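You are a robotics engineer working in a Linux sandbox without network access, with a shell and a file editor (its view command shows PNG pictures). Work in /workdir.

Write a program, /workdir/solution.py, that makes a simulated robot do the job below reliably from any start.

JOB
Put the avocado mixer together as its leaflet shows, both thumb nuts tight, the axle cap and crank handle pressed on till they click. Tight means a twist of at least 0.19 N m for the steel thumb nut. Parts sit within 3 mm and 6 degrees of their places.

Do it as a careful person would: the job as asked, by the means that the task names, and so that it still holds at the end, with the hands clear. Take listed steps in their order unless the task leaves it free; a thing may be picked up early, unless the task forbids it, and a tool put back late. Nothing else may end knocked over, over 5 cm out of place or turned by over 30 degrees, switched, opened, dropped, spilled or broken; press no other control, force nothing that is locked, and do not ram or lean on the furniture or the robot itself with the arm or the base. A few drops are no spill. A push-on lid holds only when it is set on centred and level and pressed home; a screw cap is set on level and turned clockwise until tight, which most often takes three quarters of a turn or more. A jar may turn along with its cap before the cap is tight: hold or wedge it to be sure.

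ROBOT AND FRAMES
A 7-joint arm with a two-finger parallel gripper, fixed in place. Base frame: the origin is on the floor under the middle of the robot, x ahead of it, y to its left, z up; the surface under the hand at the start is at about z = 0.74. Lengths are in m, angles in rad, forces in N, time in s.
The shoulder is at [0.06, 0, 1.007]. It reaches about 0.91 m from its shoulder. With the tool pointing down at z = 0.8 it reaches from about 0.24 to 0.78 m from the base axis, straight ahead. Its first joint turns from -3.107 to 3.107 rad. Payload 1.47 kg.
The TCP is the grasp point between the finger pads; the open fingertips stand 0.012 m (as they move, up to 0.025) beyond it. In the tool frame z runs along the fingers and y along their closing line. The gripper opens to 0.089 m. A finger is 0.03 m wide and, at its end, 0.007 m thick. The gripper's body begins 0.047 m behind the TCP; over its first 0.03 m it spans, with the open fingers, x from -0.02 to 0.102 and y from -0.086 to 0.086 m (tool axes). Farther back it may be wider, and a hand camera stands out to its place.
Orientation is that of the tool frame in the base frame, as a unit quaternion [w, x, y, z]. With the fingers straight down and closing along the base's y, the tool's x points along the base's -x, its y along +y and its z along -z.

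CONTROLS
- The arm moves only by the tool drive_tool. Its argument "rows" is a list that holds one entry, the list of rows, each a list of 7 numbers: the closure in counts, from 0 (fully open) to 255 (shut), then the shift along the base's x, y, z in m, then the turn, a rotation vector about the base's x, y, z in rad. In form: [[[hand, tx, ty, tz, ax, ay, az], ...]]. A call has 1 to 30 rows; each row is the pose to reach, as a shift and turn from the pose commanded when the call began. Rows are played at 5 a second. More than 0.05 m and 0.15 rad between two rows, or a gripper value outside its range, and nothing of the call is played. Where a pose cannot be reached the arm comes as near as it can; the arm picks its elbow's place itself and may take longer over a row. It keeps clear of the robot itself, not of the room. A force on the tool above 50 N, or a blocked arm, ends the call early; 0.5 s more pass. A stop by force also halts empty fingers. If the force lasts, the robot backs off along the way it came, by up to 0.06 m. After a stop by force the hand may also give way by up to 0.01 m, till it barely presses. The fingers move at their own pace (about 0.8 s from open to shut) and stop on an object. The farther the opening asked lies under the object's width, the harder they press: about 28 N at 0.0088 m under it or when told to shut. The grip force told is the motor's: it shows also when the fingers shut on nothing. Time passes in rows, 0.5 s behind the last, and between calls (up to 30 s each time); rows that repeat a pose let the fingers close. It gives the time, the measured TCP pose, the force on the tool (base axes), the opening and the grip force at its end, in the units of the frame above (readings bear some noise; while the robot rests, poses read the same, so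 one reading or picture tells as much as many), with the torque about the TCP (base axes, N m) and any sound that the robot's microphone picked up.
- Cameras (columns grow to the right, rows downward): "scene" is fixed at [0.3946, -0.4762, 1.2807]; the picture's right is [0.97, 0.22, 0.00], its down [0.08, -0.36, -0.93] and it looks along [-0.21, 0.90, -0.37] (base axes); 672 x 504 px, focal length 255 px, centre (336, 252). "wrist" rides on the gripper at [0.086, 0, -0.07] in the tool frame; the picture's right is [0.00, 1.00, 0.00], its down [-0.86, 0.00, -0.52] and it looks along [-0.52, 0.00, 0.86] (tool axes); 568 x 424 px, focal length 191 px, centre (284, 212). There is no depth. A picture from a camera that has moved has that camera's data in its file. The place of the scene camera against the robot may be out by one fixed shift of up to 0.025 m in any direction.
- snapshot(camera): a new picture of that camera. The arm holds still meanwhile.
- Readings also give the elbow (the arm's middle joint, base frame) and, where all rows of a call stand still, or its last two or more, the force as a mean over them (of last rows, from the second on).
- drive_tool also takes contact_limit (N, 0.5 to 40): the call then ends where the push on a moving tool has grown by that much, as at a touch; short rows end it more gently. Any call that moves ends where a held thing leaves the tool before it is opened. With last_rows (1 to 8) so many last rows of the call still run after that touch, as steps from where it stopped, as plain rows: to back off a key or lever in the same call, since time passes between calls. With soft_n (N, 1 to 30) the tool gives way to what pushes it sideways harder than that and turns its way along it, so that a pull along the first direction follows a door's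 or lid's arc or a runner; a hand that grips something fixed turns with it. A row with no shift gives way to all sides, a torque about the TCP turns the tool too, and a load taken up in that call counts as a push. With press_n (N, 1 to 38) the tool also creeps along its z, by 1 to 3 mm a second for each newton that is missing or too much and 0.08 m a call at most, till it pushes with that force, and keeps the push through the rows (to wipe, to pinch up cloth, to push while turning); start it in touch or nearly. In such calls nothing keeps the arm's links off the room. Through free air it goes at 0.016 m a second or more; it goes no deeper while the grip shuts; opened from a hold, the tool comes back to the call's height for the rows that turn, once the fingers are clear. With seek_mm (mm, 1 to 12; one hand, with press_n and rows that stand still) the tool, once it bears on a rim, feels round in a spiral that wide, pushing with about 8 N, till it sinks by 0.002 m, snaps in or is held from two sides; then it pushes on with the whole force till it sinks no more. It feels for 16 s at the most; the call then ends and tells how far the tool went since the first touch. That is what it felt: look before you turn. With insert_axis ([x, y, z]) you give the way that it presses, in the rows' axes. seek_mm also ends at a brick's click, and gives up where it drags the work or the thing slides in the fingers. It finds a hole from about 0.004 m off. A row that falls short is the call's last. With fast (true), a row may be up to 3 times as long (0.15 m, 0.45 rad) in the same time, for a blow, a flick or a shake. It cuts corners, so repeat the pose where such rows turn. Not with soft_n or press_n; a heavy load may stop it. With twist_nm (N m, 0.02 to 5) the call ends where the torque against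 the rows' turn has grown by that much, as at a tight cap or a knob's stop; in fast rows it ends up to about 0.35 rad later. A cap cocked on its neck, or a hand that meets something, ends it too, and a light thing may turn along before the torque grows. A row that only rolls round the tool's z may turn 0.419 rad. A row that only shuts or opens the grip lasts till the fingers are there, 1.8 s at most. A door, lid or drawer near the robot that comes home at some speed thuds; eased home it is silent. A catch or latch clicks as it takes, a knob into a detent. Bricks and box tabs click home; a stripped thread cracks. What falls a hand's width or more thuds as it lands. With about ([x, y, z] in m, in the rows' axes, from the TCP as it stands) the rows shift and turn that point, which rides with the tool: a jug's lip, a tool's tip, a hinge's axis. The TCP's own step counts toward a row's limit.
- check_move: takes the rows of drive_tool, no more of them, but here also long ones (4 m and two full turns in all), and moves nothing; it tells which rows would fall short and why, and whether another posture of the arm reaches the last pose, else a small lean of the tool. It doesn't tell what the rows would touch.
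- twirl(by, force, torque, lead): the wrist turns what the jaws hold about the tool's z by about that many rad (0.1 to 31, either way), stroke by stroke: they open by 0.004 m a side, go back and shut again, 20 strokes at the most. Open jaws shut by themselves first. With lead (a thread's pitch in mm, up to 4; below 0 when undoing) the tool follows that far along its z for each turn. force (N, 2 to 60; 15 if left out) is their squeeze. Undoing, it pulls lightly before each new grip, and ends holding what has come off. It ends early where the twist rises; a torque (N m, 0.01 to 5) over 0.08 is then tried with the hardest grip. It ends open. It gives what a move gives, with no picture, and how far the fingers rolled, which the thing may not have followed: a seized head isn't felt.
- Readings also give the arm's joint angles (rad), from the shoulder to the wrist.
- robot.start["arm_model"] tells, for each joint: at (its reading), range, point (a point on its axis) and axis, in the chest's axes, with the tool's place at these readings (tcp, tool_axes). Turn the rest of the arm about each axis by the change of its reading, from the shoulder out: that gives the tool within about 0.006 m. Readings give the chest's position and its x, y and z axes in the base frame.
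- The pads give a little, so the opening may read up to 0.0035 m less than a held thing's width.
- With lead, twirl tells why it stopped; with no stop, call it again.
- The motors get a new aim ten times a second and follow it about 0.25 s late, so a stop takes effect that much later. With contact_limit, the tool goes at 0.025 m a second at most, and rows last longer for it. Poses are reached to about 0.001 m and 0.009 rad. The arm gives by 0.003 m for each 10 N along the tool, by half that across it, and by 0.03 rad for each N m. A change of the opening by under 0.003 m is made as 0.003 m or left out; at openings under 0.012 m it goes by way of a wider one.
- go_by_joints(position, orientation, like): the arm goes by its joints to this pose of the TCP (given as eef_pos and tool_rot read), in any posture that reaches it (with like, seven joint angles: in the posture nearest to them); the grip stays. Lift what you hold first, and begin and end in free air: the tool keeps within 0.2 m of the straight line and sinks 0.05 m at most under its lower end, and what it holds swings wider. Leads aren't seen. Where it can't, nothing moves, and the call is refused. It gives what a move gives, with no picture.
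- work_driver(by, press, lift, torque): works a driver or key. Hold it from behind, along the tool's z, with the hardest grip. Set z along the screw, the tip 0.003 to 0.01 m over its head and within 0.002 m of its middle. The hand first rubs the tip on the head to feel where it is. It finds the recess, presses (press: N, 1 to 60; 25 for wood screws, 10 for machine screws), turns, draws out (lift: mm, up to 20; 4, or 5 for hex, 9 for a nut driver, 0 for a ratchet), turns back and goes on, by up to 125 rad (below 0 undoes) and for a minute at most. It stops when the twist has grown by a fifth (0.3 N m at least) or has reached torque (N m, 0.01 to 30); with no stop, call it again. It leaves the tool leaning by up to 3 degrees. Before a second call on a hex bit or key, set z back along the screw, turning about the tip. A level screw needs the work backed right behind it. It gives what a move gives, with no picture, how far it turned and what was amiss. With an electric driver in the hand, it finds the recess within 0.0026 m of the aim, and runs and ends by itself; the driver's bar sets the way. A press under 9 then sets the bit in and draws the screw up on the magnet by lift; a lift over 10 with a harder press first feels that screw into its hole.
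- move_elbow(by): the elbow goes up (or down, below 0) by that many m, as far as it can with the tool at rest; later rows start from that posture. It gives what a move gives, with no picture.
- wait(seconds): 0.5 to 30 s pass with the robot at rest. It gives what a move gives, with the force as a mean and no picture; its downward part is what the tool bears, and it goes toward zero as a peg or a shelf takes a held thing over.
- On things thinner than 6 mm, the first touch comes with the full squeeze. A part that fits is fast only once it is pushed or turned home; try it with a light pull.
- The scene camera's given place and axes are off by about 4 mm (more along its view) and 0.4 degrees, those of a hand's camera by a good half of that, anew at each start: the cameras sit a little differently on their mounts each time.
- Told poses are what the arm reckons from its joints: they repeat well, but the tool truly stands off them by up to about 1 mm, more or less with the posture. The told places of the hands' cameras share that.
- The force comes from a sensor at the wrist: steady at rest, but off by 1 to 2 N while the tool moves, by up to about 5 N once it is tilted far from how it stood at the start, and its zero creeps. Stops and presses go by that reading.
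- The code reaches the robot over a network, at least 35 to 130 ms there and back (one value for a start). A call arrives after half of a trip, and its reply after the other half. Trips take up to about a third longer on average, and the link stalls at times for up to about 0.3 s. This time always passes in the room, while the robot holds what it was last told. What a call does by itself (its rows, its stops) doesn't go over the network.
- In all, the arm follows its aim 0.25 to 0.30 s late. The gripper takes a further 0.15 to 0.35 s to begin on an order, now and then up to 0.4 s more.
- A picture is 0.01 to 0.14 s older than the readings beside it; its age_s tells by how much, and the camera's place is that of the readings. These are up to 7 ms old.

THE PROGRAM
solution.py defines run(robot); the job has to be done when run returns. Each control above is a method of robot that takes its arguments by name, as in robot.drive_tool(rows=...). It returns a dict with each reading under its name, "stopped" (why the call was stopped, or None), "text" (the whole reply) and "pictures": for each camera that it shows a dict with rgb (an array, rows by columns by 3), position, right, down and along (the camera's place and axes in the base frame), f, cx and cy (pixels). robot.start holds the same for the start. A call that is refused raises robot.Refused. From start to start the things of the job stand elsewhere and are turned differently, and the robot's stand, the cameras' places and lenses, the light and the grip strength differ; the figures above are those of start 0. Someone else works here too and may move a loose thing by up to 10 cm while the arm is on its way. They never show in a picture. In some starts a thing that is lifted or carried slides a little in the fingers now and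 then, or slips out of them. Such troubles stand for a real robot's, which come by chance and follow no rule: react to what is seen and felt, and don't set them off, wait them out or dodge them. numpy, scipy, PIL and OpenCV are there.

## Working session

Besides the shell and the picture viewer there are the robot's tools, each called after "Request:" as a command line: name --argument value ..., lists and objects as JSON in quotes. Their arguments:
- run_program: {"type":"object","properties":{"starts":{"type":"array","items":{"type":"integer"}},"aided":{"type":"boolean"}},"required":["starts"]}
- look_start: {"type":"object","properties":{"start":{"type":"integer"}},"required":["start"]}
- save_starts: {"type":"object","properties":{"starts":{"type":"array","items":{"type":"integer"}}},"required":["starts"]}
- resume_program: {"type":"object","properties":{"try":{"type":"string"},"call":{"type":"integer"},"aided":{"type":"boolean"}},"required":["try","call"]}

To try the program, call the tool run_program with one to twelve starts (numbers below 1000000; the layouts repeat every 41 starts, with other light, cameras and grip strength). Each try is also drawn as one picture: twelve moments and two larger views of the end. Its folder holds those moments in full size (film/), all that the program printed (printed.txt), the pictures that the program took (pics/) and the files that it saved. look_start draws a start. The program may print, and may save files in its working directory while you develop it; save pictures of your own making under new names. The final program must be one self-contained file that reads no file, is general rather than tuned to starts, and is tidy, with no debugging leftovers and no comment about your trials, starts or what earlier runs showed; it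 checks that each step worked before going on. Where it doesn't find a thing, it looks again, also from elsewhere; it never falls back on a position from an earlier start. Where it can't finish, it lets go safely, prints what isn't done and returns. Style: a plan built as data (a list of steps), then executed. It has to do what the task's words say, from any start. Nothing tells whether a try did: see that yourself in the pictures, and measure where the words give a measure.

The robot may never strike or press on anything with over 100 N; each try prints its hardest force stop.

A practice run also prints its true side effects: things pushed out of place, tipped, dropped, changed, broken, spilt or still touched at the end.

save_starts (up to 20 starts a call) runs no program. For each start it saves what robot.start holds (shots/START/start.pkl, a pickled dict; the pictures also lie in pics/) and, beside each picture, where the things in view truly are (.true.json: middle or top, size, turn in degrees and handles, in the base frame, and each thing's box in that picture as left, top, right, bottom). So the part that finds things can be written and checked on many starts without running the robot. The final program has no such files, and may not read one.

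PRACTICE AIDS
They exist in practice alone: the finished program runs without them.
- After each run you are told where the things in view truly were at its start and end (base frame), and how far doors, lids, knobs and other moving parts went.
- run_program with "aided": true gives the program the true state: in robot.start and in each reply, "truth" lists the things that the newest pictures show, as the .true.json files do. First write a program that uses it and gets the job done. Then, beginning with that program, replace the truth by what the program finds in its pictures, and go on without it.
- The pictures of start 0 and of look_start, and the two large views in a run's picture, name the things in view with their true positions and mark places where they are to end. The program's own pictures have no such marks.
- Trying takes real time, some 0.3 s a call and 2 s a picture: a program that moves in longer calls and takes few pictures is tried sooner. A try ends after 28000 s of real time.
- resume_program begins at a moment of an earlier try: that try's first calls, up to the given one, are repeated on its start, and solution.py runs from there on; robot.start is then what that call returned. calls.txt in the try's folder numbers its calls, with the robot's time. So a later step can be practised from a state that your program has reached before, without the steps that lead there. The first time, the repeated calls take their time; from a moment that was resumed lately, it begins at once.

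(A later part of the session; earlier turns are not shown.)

```bash
cd /workdir/dev && cat src/80_skills.py src/90_plan.py
```

```text
# ---------------------------------------------------------------- doing the steps

SEATED = 1.5 * MM
THREAD = 1.1 * MM
SNUG, TIGHT = 0.11, 0.23
TWISTS = [(angle * DEG, np.zeros(3)) for angle in (7, -7, 14, -14, 21, -21, 28, -28, 0)]
HOPS = [(0, shift) for shift in (*circle(1.4, 0, count=6), *circle(2.8, 0, count=10), np.zeros(3))]


@dataclass
class Step:
    """A part goes straight down to a place (mm) on another. It first meets that part entry mm above the place.
    yaw: its turn (deg) on the stand; keyed: it has to match the hexagon that it goes on.
    finish: the Fitter's method that brings it home, from up to short mm above its place.
    nearer: the stand is first drawn nearer, into the room that the earlier parts have left."""
    part: str
    onto: str
    place: tuple
    entry: float
    yaw: float = 0
    keyed: bool = False
    finish: str = None
    short: float = 0
    nearer: bool = False


class Fitter:
    """Carries out the steps."""

    def __init__(self, robot):
        self.arm, self.bench = Arm(robot), Bench()
        self.pilot, self.planner = Pilot(self.arm, self.bench), Planner(self.bench)
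        self.eye = Eye(self.pilot)
        self.spin = 0

    def prepare(self):
        """Finds everything and brings the stand within reach, with its crank end to the robot."""
        arm, eye, stand = self.arm, self.eye, self.bench.stand
        arm.move(arm.aim.at(max(arm.aim.p[2], SURVEY_HEIGHT)))
        arm.unwind(1.0)
        eye.find_stand()
        eye.take_stock()
        eye.calibrate()
        eye.inspect(reach=8 * MM)
        self.draw_near()
        if abs(wrap(stand.pose.yaw - azimuth(stand.pose.p) + 150 * DEG)) > 90 * DEG:
            stand.pose = stand.pose.turned(UP * HALF)

    def draw_near(self):
        for _ in range(9):
            pulls = plan_pulls(self.bench) if overreach(self.bench.stand.pose) > 15 * MM else []
            log("pulls", "%.0f" % (overreach(self.bench.stand.pose) / MM), [(side, round(angle / DEG)) for side, angle in pulls])  #D
            if not (pulls and self.drag(pulls)):
                return

    def drag(self, pulls):
        """Makes the first few pulls at the stand. Returns whether a post could be held for them."""
        arm, stand, (side, first) = self.arm, self.bench.stand, pulls[0]
        kindred = itertools.takewhile(lambda pull: pull[0] == side and abs(wrap(pull[1] - first)) < 70 * DEG, pulls[:4])
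        shifts = [PULL * heading(angle) for _, angle in kindred]
        tool = pulling_pose(self.bench, side, sum(shifts))
        if not tool:
            return False
        arm.order_opening(30 * MM)
        self.pilot.go_over(tool)
        if self.pilot.descend(tool, 5):
            arm.set_opening(0)
            zero, start = arm.rest(), arm.here.p
            path = [tool.shifted(shift) for shift in np.cumsum(shifts, 0)]
            arm.touch(path[-1], 20, path[:-1])
            log("   dragged", arm.force.round(1), arm.reply["ft_torque"], arm.stop[:40], "w %.1f" % (arm.opening / MM))  #D
            arm.push(0, zero)
            log("   DRAG", side, stand.pose.p[:2].round(4), "%.1f" % (stand.pose.yaw / DEG), (arm.here.p - start)[:2].round(4), "tool %.0f" % (lean_of(tool)[1] / DEG))  #D
            for _ in range(4):
                self.bench.move_stand(trailed(stand.pose, side, flat(arm.here.p - start) / 4))
            arm.set_opening(30 * MM)
        arm.lift(0.065)
        self.eye.inspect(reach=20 * MM)
        log("   DRAGGED", stand.pose.p[:2].round(4), "%.1f" % (stand.pose.yaw / DEG))  #D
        return True

    def pick(self, part, grasp):
        arm, pilot, tool = self.arm, self.pilot, part.pose @ grasp.tool
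        arm.order_opening(grasp.opened)
        pilot.go_over(tool)
        if not self.eye.still_there(part):
            raise Trouble("it has been moved")
        if not pilot.descend(tool, 5) and np.linalg.norm(arm.here.p - tool.p) > 2.5 * MM:
            part.note_miss(tool)
            raise Trouble("the fingers met something on their way down")
        miss = (tool.p - arm.here.p) @ tool.R * (1, 0, 1)
        arm.set_opening(0)
        log("   picked w %.1f" % (arm.opening / MM), (miss / MM).round(1), arm.force.round(1))  #D
        if not max(grasp.width - 4 * MM, 2 * MM) < arm.opening < grasp.width + 3 * MM:
            arm.set_opening(grasp.opened)
            part.note_miss(tool)
            raise Trouble("the fingers did not close on it as they should")
        pilot.carry(part, grasp, grasp.tool.inverse().shifted(miss))
        part.pose, part.handled, arm.clicked = None, True, False
        part.failed.append(tool)
        if not arm.lift(0.028):
            raise Trouble("it does not come up")
        part.failed.pop()

    def let_go(self, opening):
        """Opens the fingers, and notes the part where it was."""
        part = self.pilot.part
        part.pose = self.arm.here @ self.pilot.hold
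        part.last_seen = part.middle
        self.pilot.carry(None)
        self.arm.set_opening(opening)

    def put_down(self, tool):
        """Sets the part in the fingers on the table, with the tool in that pose or higher."""
        grasp = self.pilot.grasp
        self.pilot.go_over(tool)
        self.pilot.descend(tool.shifted(-UP * 0.7 * MM), 4)
        self.let_go(grasp.opened)
        self.arm.lift(0.03)

    def barred_parts(self):
        """The parts that the growing mixer will bar: small ones far behind it, and bars close beside it."""
        bench = self.bench
        return [part for part in bench.known() if part.spare and (
            np.linalg.norm(part.middle - bench.stand.pose.p) < 0.105 if is_bar(part)
            else radius(part.middle) > 0.66 and bench.behind_stand(part.middle))]

    def bring_forward(self, part):
        self.eye.locate(part)
        plan = self.planner.to_table(part, HIT)
        if plan:
            self.pick(part, plan[0])
            self.put_down(plan[1])

    def fetch(self, part, step):
        """Picks a part up for its step, first setting it upright or nearer if need be.
        Returns the turn that it will have on its seat."""
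        for moves in range(5):
            self.eye.locate(part)
            seat = self.seat_for(step)[0]
            plan = self.planner.to_seat(part, seat, step.entry * MM, MILD)
            if not plan and (part.home or moves > (0 if part.pose.tilt < 25 * DEG else 2)):
                plan = self.planner.to_seat(part, seat, step.entry * MM, STEEP)
            held = part.home and not part.handled
            detour = None if plan or held else self.planner.to_table(part, np.inf if moves else HIT, seat)
            plan = plan or detour or self.planner.to_seat(part, seat, step.entry * MM, STEEP)
            if not plan:
                self.eye.survey(4 * DEG)
                self.draw_near()
                break
            grasp, tool = plan
            self.pick(part, grasp)
            if not detour:
                return wrap((tool @ grasp.tool.inverse()).yaw - seat.yaw)
            self.put_down(tool)
        raise Trouble("there is no way to take it to its place")

    def seat_for(self, step, spin=0.0):
        """A part's pose on its seat, and how far to the side of that its way down begins."""
        stand, onto, place = self.bench.stand, self.bench.parts[step.onto], np.array(step.place) * MM
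        point = at_height(onto.pose(place), stand.pose((onto.seat or Pose())(place))[2])
        yaw = stand.pose.yaw + step.yaw * DEG
        yaw += wrap(onto.pose.yaw - yaw, HEX) if step.keyed else 0
        return upright(point, yaw + spin), flat(onto.pose.axis) * step.entry * MM

    def bring(self, step):
        """Takes the part in the fingers over its seat and lowers it.
        Returns how high it is left, or None if it met nothing."""
        pilot, eye = self.pilot, self.eye
        for look in range(2):
            seat, lead = self.seat_for(step, self.spin)
            pilot.go_over((seat @ pilot.hold.inverse()).shifted(lead + UP * (step.entry + 6) * MM))
            if eye.stand_stayed(eye.check_hold()) or look:
                break
            eye.inspect()
        return self.lower(step, seat @ pilot.hold.inverse(), lead)

    def lower(self, step, goal, lead):
        arm, entry, enough = self.arm, step.entry * MM, SEATED + step.short * MM

        def gap():
            return arm.here.p[2] - goal.p[2]

        def misses(pose, via=()):
            return arm.touch(pose.at(goal.p[2] - 9 * MM), 6, via) and (arm.force - zero)[2] < 2.5

        self.pilot.descend(goal.shifted(lead + UP * (entry + 5 * MM)), 6)
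        zero = arm.rest()
        missed = misses(goal, [goal.shifted(lead + UP * max(entry - 3 * MM, 0))])
        remedies = [TWISTS] * step.keyed + [HOPS, None]
        for _ in range(12):
            log("   gap %.1f" % (gap() / MM), ((arm.here.p - goal.p)[:2] / MM).round(1), (arm.force - zero).round(1), "clicked" * arm.clicked)  #D
            if missed or gap() < enough:
                break
            before = gap()
            for _ in range(2):
                arm.push(10, zero)
            if before - gap() < 0.8 * MM:
                if not remedies:
                    break
                self.probe(remedies.pop(0), zero, min(2.5 * MM, gap() - enough + 0.5 * MM))
            missed = gap() > enough and misses(arm.aim)
        if np.linalg.norm(arm.force - zero) > 3:
            arm.push(1, zero)
        return None if missed else gap()

    def probe(self, offsets, zero, drop):
        """Sets the part down anew at these (turn, shift) offsets till it drops by that much.
        Without any, the arm feels round by itself."""
        arm = self.arm
        if not offsets:
            return self.seek(zero)
        level = arm.here.p[2]
        arm.push(0, zero)
        start, axis = arm.aim.at(level), (arm.here @ self.pilot.hold).p
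        for angle, shift in offsets:
            tried = start.turned(UP * angle, axis).shifted(shift)
            if reachable(tried):
                arm.play(through([arm.aim, arm.aim.at(level + 2 * MM), tried.shifted(UP * 2 * MM)]))
                arm.touch(tried.shifted(-UP * 8 * MM), 6)
                log("   twist", round(angle / DEG), (shift[:2] / MM).round(1), "%.1f" % ((arm.here.p[2] - start.p[2]) / MM))  #D
                if arm.here.p[2] < level - drop:
                    return

    def seek(self, zero):
        self.arm.push(3, zero)
        self.arm.play([self.arm.aim] * 5, press_n=10, seek_mm=4, insert_axis=[0, 0, -1])
        log("   seek", self.arm.stop[:70])  #D
        self.arm.push(3, zero)

    def press(self, part, opening, till_click=False):
        """Presses a part down with the fingertips till it is home or clicks. Returns whether it did."""
        arm, home = self.arm, self.bench.stand.pose(part.seat(part.shape.peak))
        arm.lift(0.02)
        tool = self.planner.to_press(at_height(home, part.top[2]), opening)
        if not tool:
            raise Trouble("there is no room to press it home")
        arm.set_opening(opening)
        self.pilot.go_over(tool)
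        self.pilot.descend(tool.shifted(UP * 5 * MM), 6)
        zero, force, done = arm.rest(), 14, False
        arm.touch(tool.shifted(-UP * 15 * MM), 5)
        for _ in range(30):
            before = arm.here.p[2]
            arm.push(force, zero)
            gap = arm.here.p[2] - tool.p[2] + part.top[2] - home[2]
            log("   press", force, "gap %.1f" % (gap / MM), (arm.force - zero).round(1), "clicked" * arm.clicked)  #D
            stalled = before - arm.here.p[2] < 0.4 * MM and (arm.force - zero)[2] > force - 4
            done = arm.clicked if till_click else stalled and gap < 0.3 * MM
            if done or (stalled and force > 40):
                break
            force += 7 * stalled
        arm.push(0, zero)
        part.pose = self.bench.stand.pose @ part.seat
        return done

    def press_in(self, part):
        self.press(part, 13.5 * MM)

    def click_on(self, part):
        part.fast = self.arm.clicked or self.press(part, 0, till_click=True)
        if not part.fast:
            raise Trouble("it did not click")

    def screw_on(self, nut):
        """Turns a nut down in strokes, each as long as there is room for, and tightens it."""
        arm, stroke = self.arm, self.planner.to_screw(nut)
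        if not stroke:
            raise Trouble("there is no room to turn it")
        (start, angle), axis = stroke, self.bench.stand.pose(nut.seat.p)
        opened, swing = (nut.grips[0].width + 7) * MM, 0.35 if start.axis[2] < -0.999 else 0.14
        log("   stroke %.0f from %.0f lean %.0f" % (angle / DEG, wrist_turn(start) / DEG, 180 - start.tilt / DEG))  #D

        def strokes(first, last, step, sink=0.0):
            angles = np.linspace(first, last, int(np.ceil(abs(last - first) / step)) + 1)[1:]
            return [start.turned(-UP * a, axis).shifted(-UP * sink * (0.6 + a / FULL)) for a in angles]

        def grip():
            arm.set_opening(0)
            if arm.opening < 22 * MM:
                raise Trouble("it is not on its post")

        def go_back(gone):
            arm.set_opening(opened)
            arm.follow(line(arm.aim, start.turned(-UP * gone, axis)) + strokes(gone, 0, swing))

        def run_down():
            """A quick stroke. Returns whether the torque stopped it."""
            grip()
            arm.play(strokes(0, angle, swing, THREAD), twist_nm=SNUG)
            gone, stopped = wrap(lean_of(start)[1] - lean_of(arm.aim)[1] - angle / 2) + angle / 2, "torque" in arm.stop
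            log("   turn %.0f" % (gone / DEG), stopped, arm.torque[2], arm.force.round(1))  #D
            go_back(gone)
            return stopped

        def tighten():
            """A slow stroke, in which the fingers slip in the end. Returns the torque that the nut bore before that."""
            by, zero, torques = min(angle, 56 * DEG), arm.torque[2], []
            grip()
            for pose in strokes(0, by, 7 * DEG, THREAD):
                arm.play([pose])
                torques.append(arm.torque[2] - zero)
            log("   tighten", zero, np.round(torques, 2))  #D
            go_back(by)
            return max(torques[:-2])

        arm.lift(0.015)
        self.pilot.go_over(start)
        if not self.pilot.descend(start, 5):
            raise Trouble("the fingers met something beside it")
        zero = arm.rest()
        grip()
        centring = flat(arm.rest() - zero) / SIDE_STIFFNESS
        start, axis = start.shifted(centring), axis + centring
        for _ in range(int(9 * FULL / angle)):
            if run_down() and any(tighten() > TIGHT for _ in range(2)):
                nut.pose, nut.fast = self.bench.stand.pose @ nut.seat, True
                return
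        raise Trouble("it does not get tight")

    def place(self, part, step):
        """Takes a part to its seat and lets it go there; one that sticks is lifted off and tried again."""
        if self.pilot.part is not part:
            self.spin = self.fetch(part, step)
        for last in (False, False, True):
            gap = self.bring(step)
            if gap is not None and gap < max(SEATED + step.short * MM, last * (step.entry - 3) * MM):
                self.let_go(self.pilot.grasp.eased)
                part.seat = self.bench.stand.pose.inverse() @ upright(self.seat_for(step)[0].p, part.pose.yaw)
                return
            self.arm.lift((step.entry + 8) * MM - (gap or 0))
            self.eye.inspect(self.bench.stand.pose.inverse()(self.seat_for(step)[0].p)[0], 5 * MM)
        raise Trouble("it does not go on")

    def sits(self, part, seat, short=0.0):
        """Whether a part is on a seat, given in the stand's frame, by feel or else by sight. Notes the outcome."""
        stand = self.bench.stand
        views = self.eye.inspect(0.7 * seat.p[0])
        guide = part.seat and part.name in GUIDES and part.pose
        pose = upright(stand.pose(seat.p), (guide or stand.pose @ seat).yaw)
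        part.seat = seat if part.fast or self.eye.seated(part, pose, views, short) else None
        if part.seat:
            part.pose = guide or pose
        return bool(part.seat)

    def fit(self, step):
        """Does one step and checks it. A part that was let go or lost over the stand may already be in place."""
        part, stand = self.bench.parts[step.part], self.bench.stand
        if not (part.fast or self.pilot.part) and part.last_seen is not None and self.bench.over_stand(part.last_seen):
            seat = part.seat or stand.pose.inverse() @ self.seat_for(step)[0]
            if self.sits(part, seat, step.short * MM) and not step.finish:
                return
        if step.nearer and not (part.seat or self.pilot.part):
            self.draw_near()
        if not part.seat:
            self.place(part, step)
        if step.finish and not part.fast:
            getattr(self, step.finish)(part)
        self.arm.lift(0.025)
        if not self.sits(part, part.seat):
            raise Trouble("it does not sit in its place")

    def recover(self):
        """Frees the hand: a part that is still held is set down on a bare spot, or else where it came from."""
        arm, pilot, part = self.arm, self.pilot, self.pilot.part
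        if part and not arm.held_width:
            part.last_seen = (arm.here @ pilot.hold)(part.shape.middle)
            if np.linalg.norm(flat(part.last_seen - pilot.source(part.shape.middle))) < 0.02:
                part.pose = pilot.source
            pilot.carry(None)
        elif part:
            arm.lift(0.02)
            self.put_down(self.planner.out_of_hand(part, pilot.grasp, arm.here.p) or pilot.source @ pilot.grasp.tool)
        arm.lift(0.02)

    def withdraw(self):
        """Takes the empty hand up and back from the mixer."""
        self.recover()
        outward = azimuth(self.arm.aim.p)
        rest = pointing_down(at_height(SHOULDER + 0.38 * heading(outward), SURVEY_HEIGHT), outward)
        self.pilot.go_over(within_reach(rest), down=True)


# ---------------------------------------------------------------- the leaflet

PLAN = [
    Step("bowl", "stand", (0, 0, 10), 4),
    Step("paddle", "stand", (0, 0, 14), 22),
    Step("splash guard", "paddle", (0, 0, 66), 74),
    Step("gear deck", "stand", (0, 0, 112), 70),
    Step("bushing", "paddle", (0, 0, 100), 40, finish="press_in", short=7.5, nearer=True),
    Step("short axle", "gear deck", (32, 0, 2), 10),
    Step("crank axle", "gear deck", (64, 0, 1.5), 10),
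    Step("small gear", "paddle", (0, 0, 118), 22, keyed=True),
    Step("double gear", "short axle", (0, 0, 10), 43),
    Step("drive gear", "crank axle", (0, 0, 10.5), 81, keyed=True),
    Step("first sleeve", "stand", (-POST, 0, 124), 58),
    Step("second sleeve", "stand", (POST, 0, 124), 58),
    Step("top plate", "stand", (0, 0, 162), 43),
    Step("first nut", "stand", (-POST, 0, 168), 14, finish="screw_on", short=7),
    Step("second nut", "stand", (POST, 0, 168), 14, finish="screw_on", short=7),
    Step("crank arm", "crank axle", (0, 0, 54.5), 37, yaw=180, keyed=True),
    Step("handle", "crank arm", (52, 0, 25.5), 16.5, finish="click_on", short=6),
    Step("cap", "crank axle", (0, 0, 80.5), 10.5, finish="click_on", short=4),
]
TRIES = 8


def attempt(fitter, subject, action, *arguments):
    """Tries an action a few times, freeing the hand after each trouble. Returns the last trouble, or None."""
    troubles = (Trouble, ValueError, fitter.arm.robot.Refused)
    for _ in range(TRIES):
        try:
            return action(*arguments)
        except troubles as error:
            trouble = error
            print(f"Trouble with the {subject}: {trouble}.")  #F
            log("  TROUBLE", error)  #D
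        for _ in range(2):
            try:
                fitter.recover()
                break
            except troubles:
                log("  TROUBLE in recover")  #D
                continue
    return trouble


def run(robot):
    fitter = Fitter(robot)
    left = list(PLAN)
    trouble = None if dev_resume(fitter, left) else attempt(fitter, "stand", fitter.prepare)  #D
    trouble = attempt(fitter, "stand", fitter.prepare)  #F
    for part in [] if trouble else fitter.barred_parts():
        attempt(fitter, part.name, fitter.bring_forward, part)
    while left and not trouble:
        dev_step(fitter, left)  #D
        trouble = attempt(fitter, left[0].part, fitter.fit, left[0])
        if not trouble:
            left.pop(0)
    attempt(fitter, "hand", fitter.withdraw)
    dev_end(fitter)  #D
    if left:
        print(f"Stopped at the {left[0].part}: {trouble}. Not fitted: {', '.join(step.part for step in left)}.")
    else:
        print("The mixer is put together.")
```

```bash
cd /workdir/dev && cat src/35_finder.py src/40_arm.py
```

```text
# ---------------------------------------------------------------- finding parts

class Chart:
    """A square grid of cells over the table; the first index runs along x."""

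    def __init__(self, centre, reach, step):
        self.step, self.side = step, 2 * int(reach / step) + 1
        self.corner = flat(centre) - step * (self.side // 2) * (EX + EY)

    def cells(self, points):
        return np.round((points[..., :2] - self.corner[:2]) / self.step).clip(0, self.side - 1).astype(np.int32)

    def places(self):
        ticks = np.arange(self.side, dtype=np.float32) * self.step
        return self.corner.astype(np.float32) + np.stack(np.meshgrid(ticks, ticks, 0, indexing="ij"), -1)[:, :, 0]

    def around(self, centre, reach):
        mask = np.zeros((self.side, self.side), np.uint8)
        return cv2.circle(mask, self.cells(centre)[::-1].tolist(), round(reach / self.step), 1, -1) > 0

    def read(self, layer, points):
        cells = self.cells(points)
        return layer[cells[..., 0], cells[..., 1]]

    def project(self, view, image, z):
        """An image of a view as it falls on the level z."""
        lens = np.array([[view.f, 0, view.centre[0]], [0, view.f, view.centre[1]], [0, 0, 1]])
        plane = np.array([EY * self.step, EX * self.step, at_height(self.corner, z) - view.pose.p]).T
        return cv2.warpPerspective(image, lens @ view.pose.R.T @ plane, (self.side, self.side),
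                                   flags=cv2.INTER_LINEAR | cv2.WARP_INVERSE_MAP)

    def nearness(self, view):
        """A weight for each cell that grows with the size at which the view shows it."""
        rays = self.places() + (UP * TABLE - view.pose.p).astype(np.float32)
        return (rays @ view.pose.axis.astype(np.float32) > 0) / np.square(rays).sum(-1)

    def shares(self, views, colour, levels):
        """For each level, how much the views that see a cell show that colour there."""
        sums = np.zeros((len(levels), self.side, self.side, 2), np.float32)
        for view in views:
            weight = self.nearness(view)[..., None]
            image = np.dstack([view.colours[colour] * view.clear, 255 * view.clear])
            for layer, z in zip(sums, levels):
                layer += weight * self.project(view, image, z)
        return sums[..., 0] / (sums[..., 1] + 1e-3)


WORLD = Chart(SHOULDER, 0.98, 2 * MM)


def probes(shape, rotation, step):
    """For a shape that lies so turned on the level zero: its pose, points inside it and points just beside it."""
    corners = shape.corners @ rotation.T
    low, high = corners.min(0), corners.max(0)
    ticks = [np.arange(low[i] - 3 * step, high[i] + 3 * step, step / 2) for i in (0, 1)]
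    levels = low[2] + np.arange(1, np.clip(round((high[2] - low[2]) / step), 1, 14) + 1) * step - step / 2
    lattice = np.stack(np.meshgrid(*ticks, levels, indexing="ij"), -1)
    distance = shape.distance(lattice.reshape(-1, 3) @ rotation).reshape(lattice.shape[:-1])
    beside = (distance > 0.8 * step) & (distance < 2.2 * step) & (distance.min(2, keepdims=True) > 0.8 * step)
    inside = lattice[distance < max(-0.3 * step, distance.min() / 2)]
    anchor = at_height(inside[np.argmin(np.linalg.norm(inside - np.median(inside, 0), axis=1))], low[2])
    chance = np.random.default_rng(0)
    return Pose(-anchor, rotation), *(chance.permutation(points)[:60] - anchor for points in (inside, lattice[beside]))


def guesses(part, views, centre, reach, levels):
    """Rough poses of a part within reach of a point, the likeliest first, by where the views show its colour.
    levels holds, for each height at which it may rest, the cells of the world where it may."""
    step = float(np.clip(part.shape.size / 14, 2 * MM if reach < 0.05 else 3 * MM, 6 * MM))
    layouts = [probes(part.shape, lying(*rest), step) for rest in part.rests]
    everything = np.vstack([points for _, *both in layouts for points in both])
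    chart = Chart(centre, reach + np.hypot(*everything[:, :2].T).max() + 3 * step, step)
    depth = int((everything[:, 2].max() + max(levels) - min(levels)) / step) + 2
    volume = chart.shares(views, part.colour, min(levels) + step * (np.arange(depth) + 0.5))
    places = chart.places()
    searched = {level: chart.around(centre, reach) & WORLD.read(cells, places) for level, cells in levels.items()}
    found = []
    for (rest, inside, beside), level in itertools.product(layouts, levels):
        lift = round((level - min(levels)) / step)
        axial = inside[np.argmin(np.hypot(*inside[:, :2].T))]
        cells = np.flatnonzero(searched[level] & (volume[lift + int(axial[2] / step)] > 0.25))
        spots = places.reshape(-1, 3)[cells]
        span = FULL if 0.1 < rest.tilt < 3 else part.period if part.period > HEX else 1e-3
        for yaw in np.arange(0, span if len(cells) else 0, min(20 * DEG, 2 * step / part.shape.size)):
            scores = 0
            for sign, points in ((1, inside), (-1, beside)):
                i, j, k = np.round(points @ turn(UP * yaw).T / step - (0, 0, 0.5)).astype(int).T
                scores += sign * volume.ravel()[cells[:, None] + ((k + lift) * chart.side + i) * chart.side + j].mean(1)
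            for _ in range(5):
                best = np.argmax(scores)
                found.append((float(scores[best]), upright(at_height(spots[best], level), yaw) @ rest))
                scores[np.linalg.norm(spots - spots[best], axis=1) < 0.02] = -1
    return sorted((entry for entry in found if entry[0] > 0.1), key=lambda entry: -entry[0])


def alike(part, a, b, distance, angle):
    """Whether two poses of a part are about the same, its symmetry aside."""
    between = a.inverse() @ b
    return (np.linalg.norm(a(part.shape.middle) - b(part.shape.middle)) < distance and between.tilt < angle
            and (part.period <= HEX or abs(wrap(between.yaw, part.period)) < angle))


def distinct(part, ranked, spots):
    """The best guesses at so many spots, with two at the most for each way of lying there."""
    groups, apart = [], 0.9 * part.shape.size + 5 * MM
    for score, pose in ranked:
        group = next((group for group in groups if alike(part, pose, group[0], apart, FULL)), None)
        if group is None and len(groups) < spots and score > min(0.5, 5 / spots) * ranked[0][0]:
            groups.append([pose])
        elif group and score > 0.3 * ranked[0][0]:
            kin = [other for other in group if np.allclose(other.R[2], pose.R[2])]
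            if len(kin) < 2 and not any(alike(part, pose, other, 0.4 * part.shape.size, 50 * DEG) for other in kin):
                group.append(pose)
    return [pose for group in groups for pose in group]


def best_views(views, point, count):
    seeing = [view for view in views if view.open_to(point[None])[0]]
    return sorted(seeing, key=lambda view: np.linalg.norm(view.pose.p - point))[:count]


def colour_shares(part, pose, views, inward=None, outward=5 * MM):
    """The shares of the part's colour and of the table's that the views show within its outline, or in a band that far
    inward of it, and those in a band outward of it."""
    sums = np.full((2, 3), 1e-9)
    for view in views:
        inside, scale = view.outline([(part.shape, pose)]), view.f / np.linalg.norm(pose.p - view.pose.p)
        core = cv2.erode(inside, disc(max(1, round(inward * scale)))) if inward else 0
        around = cv2.dilate(inside, disc(max(1, round(outward * scale))))
        for row, mask in zip(sums, (inside - core, around - inside)):
            shown = (mask & view.clear) > 0
            row += view.colours[part.colour][shown].sum(), view.colours["table"][shown].sum(), 255 * shown.sum()
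    return sums[:, :2] / sums[:, 2:]


def filling(part, pose, views):
    """How much more of the part's colour, and less of the table's, the views show within its outline than round it.
    A fallen steel part has to stand out on all sides, as the edge of any pale thing would pass for it."""
    inside, around = colour_shares(part, pose, views)
    own, table = inside - around
    doubt = around[0] if part.handled and part.colour == "steel" and not is_bar(part) else 0
    return float(np.sqrt(max(own, 0) * (0.35 + 0.65 * max(-table, 0))) * (1 - doubt))


def likeness(part, pose, views, others):
    """How well a pose fits the views in edges and colour; parts are more often found the way they come."""
    usual = abs(pose.tilt - np.hypot(*part.rests[0]) * DEG) < 10 * DEG
    return agreement(part.shape, pose, views, others) * filling(part, pose, views) * (1 if usual else 0.93)


def close_likeness(part, pose, views, others):
    """A sharper likeness for near views, in which a round part's colour ends at its outline.
    Parts hardly come upside down."""
    own = np.subtract(*colour_shares(part, pose, views, 3 * MM, 3 * MM))[0] if part.period <= HEX else 1
    unlikely = pose.tilt > 110 * DEG and not part.handled
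    return likeness(part, pose, views, others) * max(own, 0.05) * (0.45 if unlikely else 1)


def standing_fit(part, place, views):
    """The likeness of a part that stands in a holder at about that place."""
    chosen = best_views(views, place.p, 4)
    return likeness(part, slide(part.shape, [place], chosen, grid(3 * MM, 1 * MM)), chosen, ()) if chosen else 0


def is_bar(part):
    return part.period == FULL and part.shape.size > 0.1


def settle(part, pose, views, others):
    """Pulls a rough pose of a resting part onto the edges."""
    lean = 8 if 0.1 < pose.tilt < 3 else 2 if part.period == FULL else 0.01
    spin = 12 if part.period > HEX or lean == 8 else 0.01
    reach = min(0.4 * part.shape.size, 0.4 * part.shape.height + 3 * MM, 32 * MM)
    if is_bar(part):
        lengthwise = np.vstack([grid(6 * MM, 3 * MM) + x * MM * pose.R[:, 0] for x in range(-100, 101, 10)])
        pose = slide(part.shape, [pose], views, lengthwise, others)
    pose = slide(part.shape, [pose], views, grid(reach, min(reach / 4, 3 * MM)), others)
    return refine(part.shape, pose, views, (4, 4, min(lean, 1), lean, lean, spin), others, reaches=(4, 3, 2, 1.5))


def lying(roll, pitch):
    return turn(EY * pitch * DEG) @ turn(EX * roll * DEG)


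def best_phase(part, pose, views, others):
    """Turns a hexagonal part to where its corners show, and slides or turns a bar to where its holes do."""
    if part.period == HEX:
        turns = [pose.turned(pose.axis * angle * DEG) for angle in range(-30, 30, 5)]
        return slide(part.shape, turns, views, grid(0.6 * MM, 0.3 * MM), others)
    if is_bar(part):
        shifts = np.arange(-40, 40, 0.7)[:, None] * MM * pose.R[:, 0]
        return slide(part.shape, [pose, pose.turned(pose.axis * HALF)], views, shifts, others)
    return pose


def measure(part, pose, views, others, levels):
    """The exact pose of a resting part; one that seems to stand or lie flat is taken to do so."""
    shape, spin = part.shape, 5 if part.period else 0.01
    pose = refine(shape, pose, views, (2, 2, 2, 5, 5, spin), others, axes=pose.R)
    pose = best_phase(part, pose, views, others)
    pose = refine(shape, pose, views, (1, 1, 1, 3, 3, spin), others, axes=pose.R, reaches=(2, 1.5, 1.5))
    sideways = [np.hypot(*rest) for rest in part.rests if abs(np.hypot(*rest) - 90) < 3 and part.period < FULL]
    off = min((tilt * DEG - pose.tilt for tilt in (0, 180, *sideways)), key=abs)
    if abs(off) > 8 * DEG:
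        return pose
    level = pose.turned(off * heading(bearing(pose.axis) + 90 * DEG), pose(shape.middle))
    lowest = level(shape.corners)[:, 2].min()
    level = level.shifted(UP * (min(levels, key=lambda z: abs(z - lowest)) - lowest))
    spin = spin if abs(level.axis[2]) > 0.5 else 5
    level = refine(shape, level, views, (2, 2, 0.001, 0.001, 0.001, spin), others, reaches=(2, 1.5, 1.5))
    return level if agreement(shape, level, views, others) > 0.9 * agreement(shape, pose, views, others) else pose


def matches(part, views, centre, reach, levels, others, spots):
    """Poses of a part that fit the views, as (likeness, pose), the best first."""
    found = []
    for pose in distinct(part, guesses(part, views, centre, reach, levels), spots):
        chosen = best_views(views, pose(part.shape.middle), 3)
        if chosen:
            pose = settle(part, pose, chosen, nearby(others, pose.p))
            found.append((likeness(part, pose, chosen, nearby(others, pose.p)), pose))
    return sorted(found, key=lambda entry: -entry[0])


def nearby(things, point):
    return [(shape, pose) for shape, pose in things if np.linalg.norm(pose(shape.middle) - point) < shape.size + 0.06]
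# ---------------------------------------------------------------- the arm

class Trouble(Exception):
    """Something did not go as planned; the step may be tried again."""


class OutOfReach(Trouble):
    """The arm could not follow a move in the posture that it is in."""


FULL_OPENING = 88.8 * MM
UPPER_ARM, FOREARM = 0.298, 0.351
ARM_NEAR, ARM_REACH = 0.16, 0.64
WRIST_RANGE = 2.7
SWEEP = 116 * DEG
MASTS, MAST_GAP = np.array([[-0.12, 0.16], [-0.12, -0.16]]), 0.215
CEILING = 1.15
DOWN_STIFFNESS, SIDE_STIFFNESS = 2400, 6700


def fingertip(opening):
    """How far the fingertips stand beyond the TCP."""
    return np.sqrt(0.054 ** 2 - (opening / 2 - 0.009) ** 2) - 0.0286


def hand_shape(opening):
    """The fingers and the gripper's body in the tool frame."""
    half, tip = opening / 2 / MM, fingertip(opening) / MM
    blocks = box(-28, 28, -53, 53, -155, -47)
    for side in (1, -1):
        for thickness, z0, z1 in ((7, tip - 15, tip), (15, tip - 50, tip - 15), (46, tip - 85, tip - 42)):
            blocks += box(-15.5, 15.5, *sorted((side * half, side * (half + thickness))), z0, z1)
    return Shape(blocks, spacing=6)


def lean_of(tool):
    """The rotation that leans a tool from straight down, and its yaw before that."""
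    lean = turn_between(-UP, tool.axis)
    return lean, bearing(lean.T @ tool.R[:, 0])


def wrist_turn(tool):
    return wrap(lean_of(tool)[1] - azimuth(tool.p))


def wrist_centre(tool):
    return tool.p - 0.247 * tool.axis - 0.076 * lean_of(tool)[0] @ heading(azimuth(tool.p))


def stretch(tool):
    return np.linalg.norm(wrist_centre(tool) - SHOULDER)


def standoff(tool):
    """How far the wrist stands out from the robot's body."""
    return (wrist_centre(tool) - SHOULDER) @ heading(azimuth(tool.p))


def oversweep(tool):
    """By what angle the wrist is swung too far round, to where the camera's mast may stand in the arm's way."""
    angle = azimuth(wrist_centre(tool))
    return angle - np.clip(angle, -SWEEP, SWEEP)


def forearm(wrist):
    """The direction from the wrist to the elbow, with the elbow up."""
    span, back = min(np.linalg.norm(wrist - SHOULDER), UPPER_ARM + FOREARM), unit(SHOULDER - wrist)
    bend = np.arccos(np.clip((span ** 2 + FOREARM ** 2 - UPPER_ARM ** 2) / (2 * span * FOREARM), -1, 1))
    return turn(unit(np.cross(back, UP)) * bend) @ back


def wrist_suits(tool):
    """Whether the wrist stays well bent, so that it can't flip over, and the last joint within its range."""
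    ahead, roll = -forearm(wrist_centre(tool)) @ tool.R, wrist_turn(tool)
    swing = wrap(bearing(ahead) - roll)
    return ahead[2] < np.cos(20 * DEG) and abs(swing) < 75 * DEG and max(abs(roll), abs(roll + swing)) < WRIST_RANGE


def reachable(tool):
    """Whether the arm can work in that pose: neither too far out nor too near the robot's body."""
    return (stretch(tool) < ARM_REACH and standoff(tool) > ARM_NEAR and not oversweep(tool) and wrist_suits(tool)
            and np.linalg.norm(MASTS - wrist_centre(tool)[:2], axis=1).min() > MAST_GAP)


def line(start, goal, step=0.045, swing=0.14):
    count = int(max(1, np.ceil(np.linalg.norm(goal.p - start.p) / step), np.ceil(start.angle_to(goal) / swing)))
    return [start.towards(goal, (i + 1) / count) for i in range(count)]


def through(poses, *limits):
    """Rows on straight lines from the first pose through the others."""
    return [row for a, b in zip(poses, poses[1:]) for row in line(a, b, *limits)]


def arc(start, goal):
    """Poses round the shoulder that keep the last joint within its range."""
    def polar(tool):
        return np.r_[azimuth(tool.p), radius(tool.p), tool.p[2], wrist_turn(tool),
                     turn_vector(lean_of(tool)[0]) @ turn(UP * azimuth(tool.p))]

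    a, b = polar(start), polar(goal)
    change = np.abs(b - a)
    count = int(max(1, np.ceil(np.linalg.norm(change[:3] * (max(a[1], b[1]), 1, 1)) / 0.044),
                    np.ceil((change[0] + change[3] + 1.5 * np.linalg.norm(change[4:])) / 0.14)))
    poses = []
    for az, r, z, roll, *lean in np.linspace(a, b, count + 1)[1:]:
        level = pointing_down(at_height(SHOULDER + r * heading(az), z), az + roll)
        poses.append(level.turned(turn(UP * az) @ lean))
    return poses


def within_reach(tool):
    """The pose, swung back, pushed out or drawn in as far as the reach asks."""
    tool = tool.turned(-UP * oversweep(tool), SHOULDER)
    outward = heading(azimuth(tool.p))
    tool = tool.shifted(max(0, ARM_NEAR - standoff(tool)) * outward)
    while stretch(tool) > ARM_REACH and radius(tool.p) > 0.3:
        tool = tool.shifted(-0.004 * outward)
    return tool


def climb(tool, height):
    """Poses straight up to that height, as far as the reach allows."""
    count = int(np.ceil(max(0, height - tool.p[2]) / 0.035))
    return [within_reach(tool.at(z)) for z in np.linspace(tool.p[2], height, count + 1)[1:]]


class Arm:
    """Drives the tool to absolute poses and keeps track of the pose last commanded."""

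    def __init__(self, robot):
        self.robot = robot
        self.closure = self.settled = self.held_width = 0
        self.clicked = False
        self.read(robot.start)
        self.aim = self.here

    def read(self, reply):
        w, x, y, z = reply["tool_rot"]
        self.reply, self.stop = reply, str(reply.get("stopped") or "")
        self.here = Pose(reply["eef_pos"], Rotation.from_quat([x, y, z, w]).as_matrix())
        self.opening = reply["gripper_width"]
        self.force = np.array(reply.get("mean force", reply["wrist_force"]))
        self.torque = np.array(reply["ft_torque"])
        self.clicked |= any(sound in str(reply.get("heard")) for sound in ("snap", "click"))
        return reply

    def play(self, poses, **options):
        """Plays poses as rows. Returns whether all of them were reached."""
        for first in range(0, len(poses), 30):
            chunk, start = poses[first:first + 30], self.aim
            rows = [[self.closure, *map(float, pose.p - start.p), *map(float, turn_vector(pose.R @ start.R.T))]
                    for pose in chunk]
            reply = self.read(self.robot.drive_tool(rows=[rows], **options))
            self.aim = chunk[-1]
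            ended = bool(self.stop or "short by" in reply["text"] or "press_n" in options)
            if ended:
                self.aim = self.stopped_at([start, *chunk]) if "row's line" in self.stop else self.here
                self.settled = 0
            self.check_grip()
            if ended:
                return False
        return True

    def check_grip(self):
        if self.held_width and "left the tool" in self.stop:
            self.opening = self.robot.wait(seconds=1.0)["gripper_width"]
        if self.opening < self.held_width - 2.5 * MM:
            self.held_width = 0
            raise Trouble("it slipped out of the fingers")

    def stopped_at(self, path):
        nearest = []
        for a, b in zip(path, path[1:]):
            way = np.r_[b.p - a.p, 0.05 * turn_vector(b.R @ a.R.T)]
            gone = np.r_[self.here.p - a.p, 0.05 * turn_vector(self.here.R @ a.R.T)]
            share = np.clip(gone @ way / max(way @ way, 1e-12), 0, 1)
            nearest.append((np.linalg.norm(gone - share * way), a.towards(b, share)))
        return min(nearest, key=lambda entry: entry[0])[1]

    def follow(self, poses):
        """A move through free air. Its end tells more of the commanded pose, which is in doubt after a stop."""
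        if not self.play(poses):
            if self.stop:
                raise Trouble(f"the arm was {self.stop}")
            if np.linalg.norm(self.here.p - poses[-1].p) > 4 * MM or self.here.angle_to(poses[-1]) > 0.05:
                raise OutOfReach("the arm did not get there")
        self.settled += 1
        slack = np.linalg.norm(self.here.p - self.aim.p) > 2 * MM or self.here.angle_to(self.aim) > 0.015
        self.aim = self.aim.towards(self.here, 0.7 if slack else max(0.12, 1 / (self.settled + 1)))

    def move(self, *poses):
        self.follow(through([self.aim, *poses]))

    def touch(self, goal, force, via=()):
        """Goes towards the goal until the push grows by that force. Returns whether it got there."""
        return self.play(through([self.aim, *via, goal], 5 * MM, 0.05), contact_limit=force)

    def lift(self, height):
        """Straight up, gently. Returns whether the hand came free."""
        goal = within_reach(self.aim.shifted(UP * height))
        return any(self.touch(goal, 12) or not self.stop for _ in range(3))

    def push(self, force, zero):
        """One step towards pressing down with that force and none to the side."""
        load = self.force - zero
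        step = 0.8 * flat(load) / SIDE_STIFFNESS - UP * (force - load[2]) / DOWN_STIFFNESS
        self.play([self.aim.shifted(step / 2)] + [self.aim.shifted(step)] * 4)

    def order_opening(self, opening):
        """The fingers will go to that opening with the next move."""
        self.closure = int(np.clip(round((89.5 * MM - opening) / (0.353 * MM)), 0, 255))
        self.opening, self.held_width = opening, 0

    def set_opening(self, opening):
        self.order_opening(opening)
        self.play([self.aim])

    def rest(self, seconds=0.5):
        self.read(self.robot.wait(seconds=seconds))
        return self.force

    def unwind(self, angle):
        """Rolls the hand away from the end of the last joint's range."""
        last = self.reply["joint angles"][6]
        if abs(last) > 2:
            self.play(line(self.aim, self.aim.turned(-self.aim.axis * np.sign(last) * angle)))

    def reset_posture(self):
        """Rises high over the table and takes the usual posture there."""
        for _ in range(6):
            if self.play(through([self.aim, *climb(self.aim, CEILING)])):
                outward = float(np.clip(azimuth(self.aim.p), -90 * DEG, 90 * DEG))
                goal = pointing_down(at_height(SHOULDER + 0.42 * heading(outward), CEILING), outward)
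                quaternion = np.roll(Rotation.from_matrix(goal.R).as_quat(), 1)
                self.read(self.robot.go_by_joints(position=goal.p.tolist(), orientation=quaternion.tolist(),
                                                  like=[outward, -0.3, 0, 1.8, 0, 1.6, 0]))
                self.aim, self.settled = self.here, 0
                return self.check_grip()
            self.unwind(0.3)

    def raise_elbow(self):
        if abs(self.reply["joint angles"][2]) > 0.5:
            try:
                self.read(self.robot.move_elbow(by=0.2))
            except self.robot.Refused:
                pass
```

```bash
cd /workdir; ls runs | awk -F_ '{print $1}' | uniq -c | tail -12; grep -h -B3 -A3 "   seek" runs/03[1-9]_*/log.txt runs/041_*/log.txt | cut -c1-130 | head -90
```

```text
      2 030
     10 031
      1 032
      1 033
      1 034
      1 035
      1 036
      1 037
      4 038
     12 039
     11 040
      4 041
   gap 19.0 [-0.5 -0.9] [ 1.2  0.8 -1.6] 
     >> 152 the tool went since the first touch [0.0008, 0.0, -0.0219]
     >> 152 stopped in row 5: it sank and bears again, or is held from two sides; the commanded pose is now the measured one
   seek stopped in row 5: it sank and bears again, or is held from two sides; 
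   gap -2.2 [ 0.5 -1.3] [-0.5  0.   0.1] 
   stand jump 0.2 fit 0.49
   seated? 0.62 0.62 [ 0.3 -0.7 -1.9] [ 0.3 -0.7 -1.8] tilt 0.7
--
   gap 49.0 [0.2 1.3] [ 0.2 -0.1  0.6] 
     >> 150 the tool went since the first touch [-0.0004, -0.0024, -0.049]
     >> 150 stopped in row 5: it sank and bears again, or is held from two sides; the commanded pose is now the measured one
   seek stopped in row 5: it sank and bears again, or is held from two sides; 
   gap 0.1 [ 0.  -1.1] [-0.  -0.1  0.9] 
   stand jump 0.2 fit 0.48
   seated? 0.76 0.76 [ 0.7 -0.2 -0.8] [ 0.7 -0.2 -0.7] tilt 0.7
--
   gap 53.9 [ 1.3 -0.5] [-0.4 -0.2  2.6] 
     >> 147 the tool went since the first touch [-0.0001, -0.0015, -0.0539]
     >> 147 stopped in row 5: it sank and bears again, or is held from two sides; the commanded pose is now the measured one
   seek stopped in row 5: it sank and bears again, or is held from two sides; 
   gap 0.6 [ 1.7 -1.9] [-0.   0.  -0.2] 
     >> 152 out of reach, approached as far as the arm can row 1
     >> 155 out of reach, approached as far as the arm can row 1
--
   gap 3.5 [ 1.3 -1.6] [-4.1  0.5  1.2] 
     >> 411 the tool went since the first touch [0.0008, -0.0005, -0.0034]
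     >> 411 stopped in row 5: it sank and bears again, or is held from two sides; the commanded pose is now the measured one
   seek stopped in row 5: it sank and bears again, or is held from two sides; 
   gap 0.5 [ 1.5 -1.8] [-0.4  0.2 -0. ] 
   stand jump 0.8 fit 0.54
   seated? 0.89 0.89 [ 0.4 -0.9  0.3] [ 0.4 -0.9  0.4] tilt 1.5
--
   twist 0 [-0.7 -1.2] -6.8
   gap 4.0 [-0.8 -1.6] [ 0.8 -0.8  2.3] 
     >> 411 the tool went since the first touch [0.0006, -0.0018, -0.0051]
   seek 
   gap -1.1 [-0.  -3.6] [-0.4  2.   5.1] 
   stand jump 1.9 fit 0.48
   seated? 0.86 0.86 [-0.2 -1.2  1. ] [-0.2 -1.2  1. ] tilt 0.3
--
   gap 12.7 [-2.7  0.7] [ 0.4 -0.4  0.4] 
     >> 745 the tool went since the first touch [0.0007, -0.0013, -0.0121]
     >> 745 stopped in row 5: it sank and bears again, or is held from two sides; the commanded pose is now the measured one
   seek stopped in row 5: it sank and bears again, or is held from two sides; 
   gap 1.4 [-2.1 -0.3] [-0.4  0.1  0.5] 
   stand jump 0.5 fit 0.53
   seated? 0.63 0.62 [-1.7 -1.2  0.7] [-1.6 -1.2  0.7] tilt 4.0
--
   twist 0 [0. 0.] -1.2
   gap 1.7 [-0.2 -0.3] [1.3 0.1 0.4] 
     >> 321 the tool went since the first touch [0.0001, -0.0004, -0.0023]
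   seek 
   gap -0.5 [-0.4 -1.3] [1.4 3.9 5.5] 
   stand jump 0.3 fit 0.49
   seated? 0.52 0.49 [-0.2 -0.6 -2. ] [0.3 0.8 0.3] tilt 0.4
--
     >> 391 the tool went since the first touch [-0.0016, -0.0006, -0.0043]
     >> 391 hardest press of base, trunk or arm so far 39 N
     >> 391 stopped in row 5: it sank and bears again, or is held from two sides; the commanded pose is now the measured one
   seek stopped in row 5: it sank and bears again, or is held from two sides; 
     >> 392 hardest press of base, trunk or arm so far 39 N
   gap 1.3 [-1.6 -0.6] [ 0.4  0.5 -0.5] 
     >> 393 hardest press of base, trunk or arm so far 39 N
--
   twist 0 [1.4 0. ] -10.7
   gap 2.7 [1.4 0.6] [-1.  -0.7  1.2] 
     >> 156 the tool went since the first touch [0.002, 0.0049, -0.0024]
   seek 
   gap 0.1 [2.7 5.2] [-0.5 -4.   6.3] 
   stand jump 0.3 fit 0.49
   seated? 0.70 0.73 [-0.6  1.3 -3.2] [ 0.2  1.5 -0. ] tilt 2.7
--
   twist 0 [0. 0.] -0.8
   gap 2.2 [ 0.  -0.1] [0.6 0.2 1. ] 
     >> 125 the tool went since the first touch [-0.0004, -0.0001, -0.001]
   seek 
   gap 1.1 [-0.8  0.2] [ 1.9 -0.8  4.3] 
   stand jump 0.3 fit 0.51
   seated? 0.68 0.68 [ 0.4 -0.8  0.6] [ 0.4 -0.8  1. ] tilt 0.2
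--
   gap 2.5 [-0.7 -1.1] [-0.9 -0.3  1.7] 
     >> 240 out of reach, approached as far as the arm can row 5 (row 5: the arm is stretched; short by 0.0 m and 0.0 rad)
     >> 240 the tool went since the first touch [-0.007, -0.0084, -0.0234]
   seek 
   gap -20.0 [-7.5 -8.9] [-2.9 -2.2  3.7] 
   stand jump 0.5 fit 0.44
   seated? 0.21 0.18 [ 0.3  0.5 -1.9] [ 0.3  1.2 16.8] tilt 1.9
```

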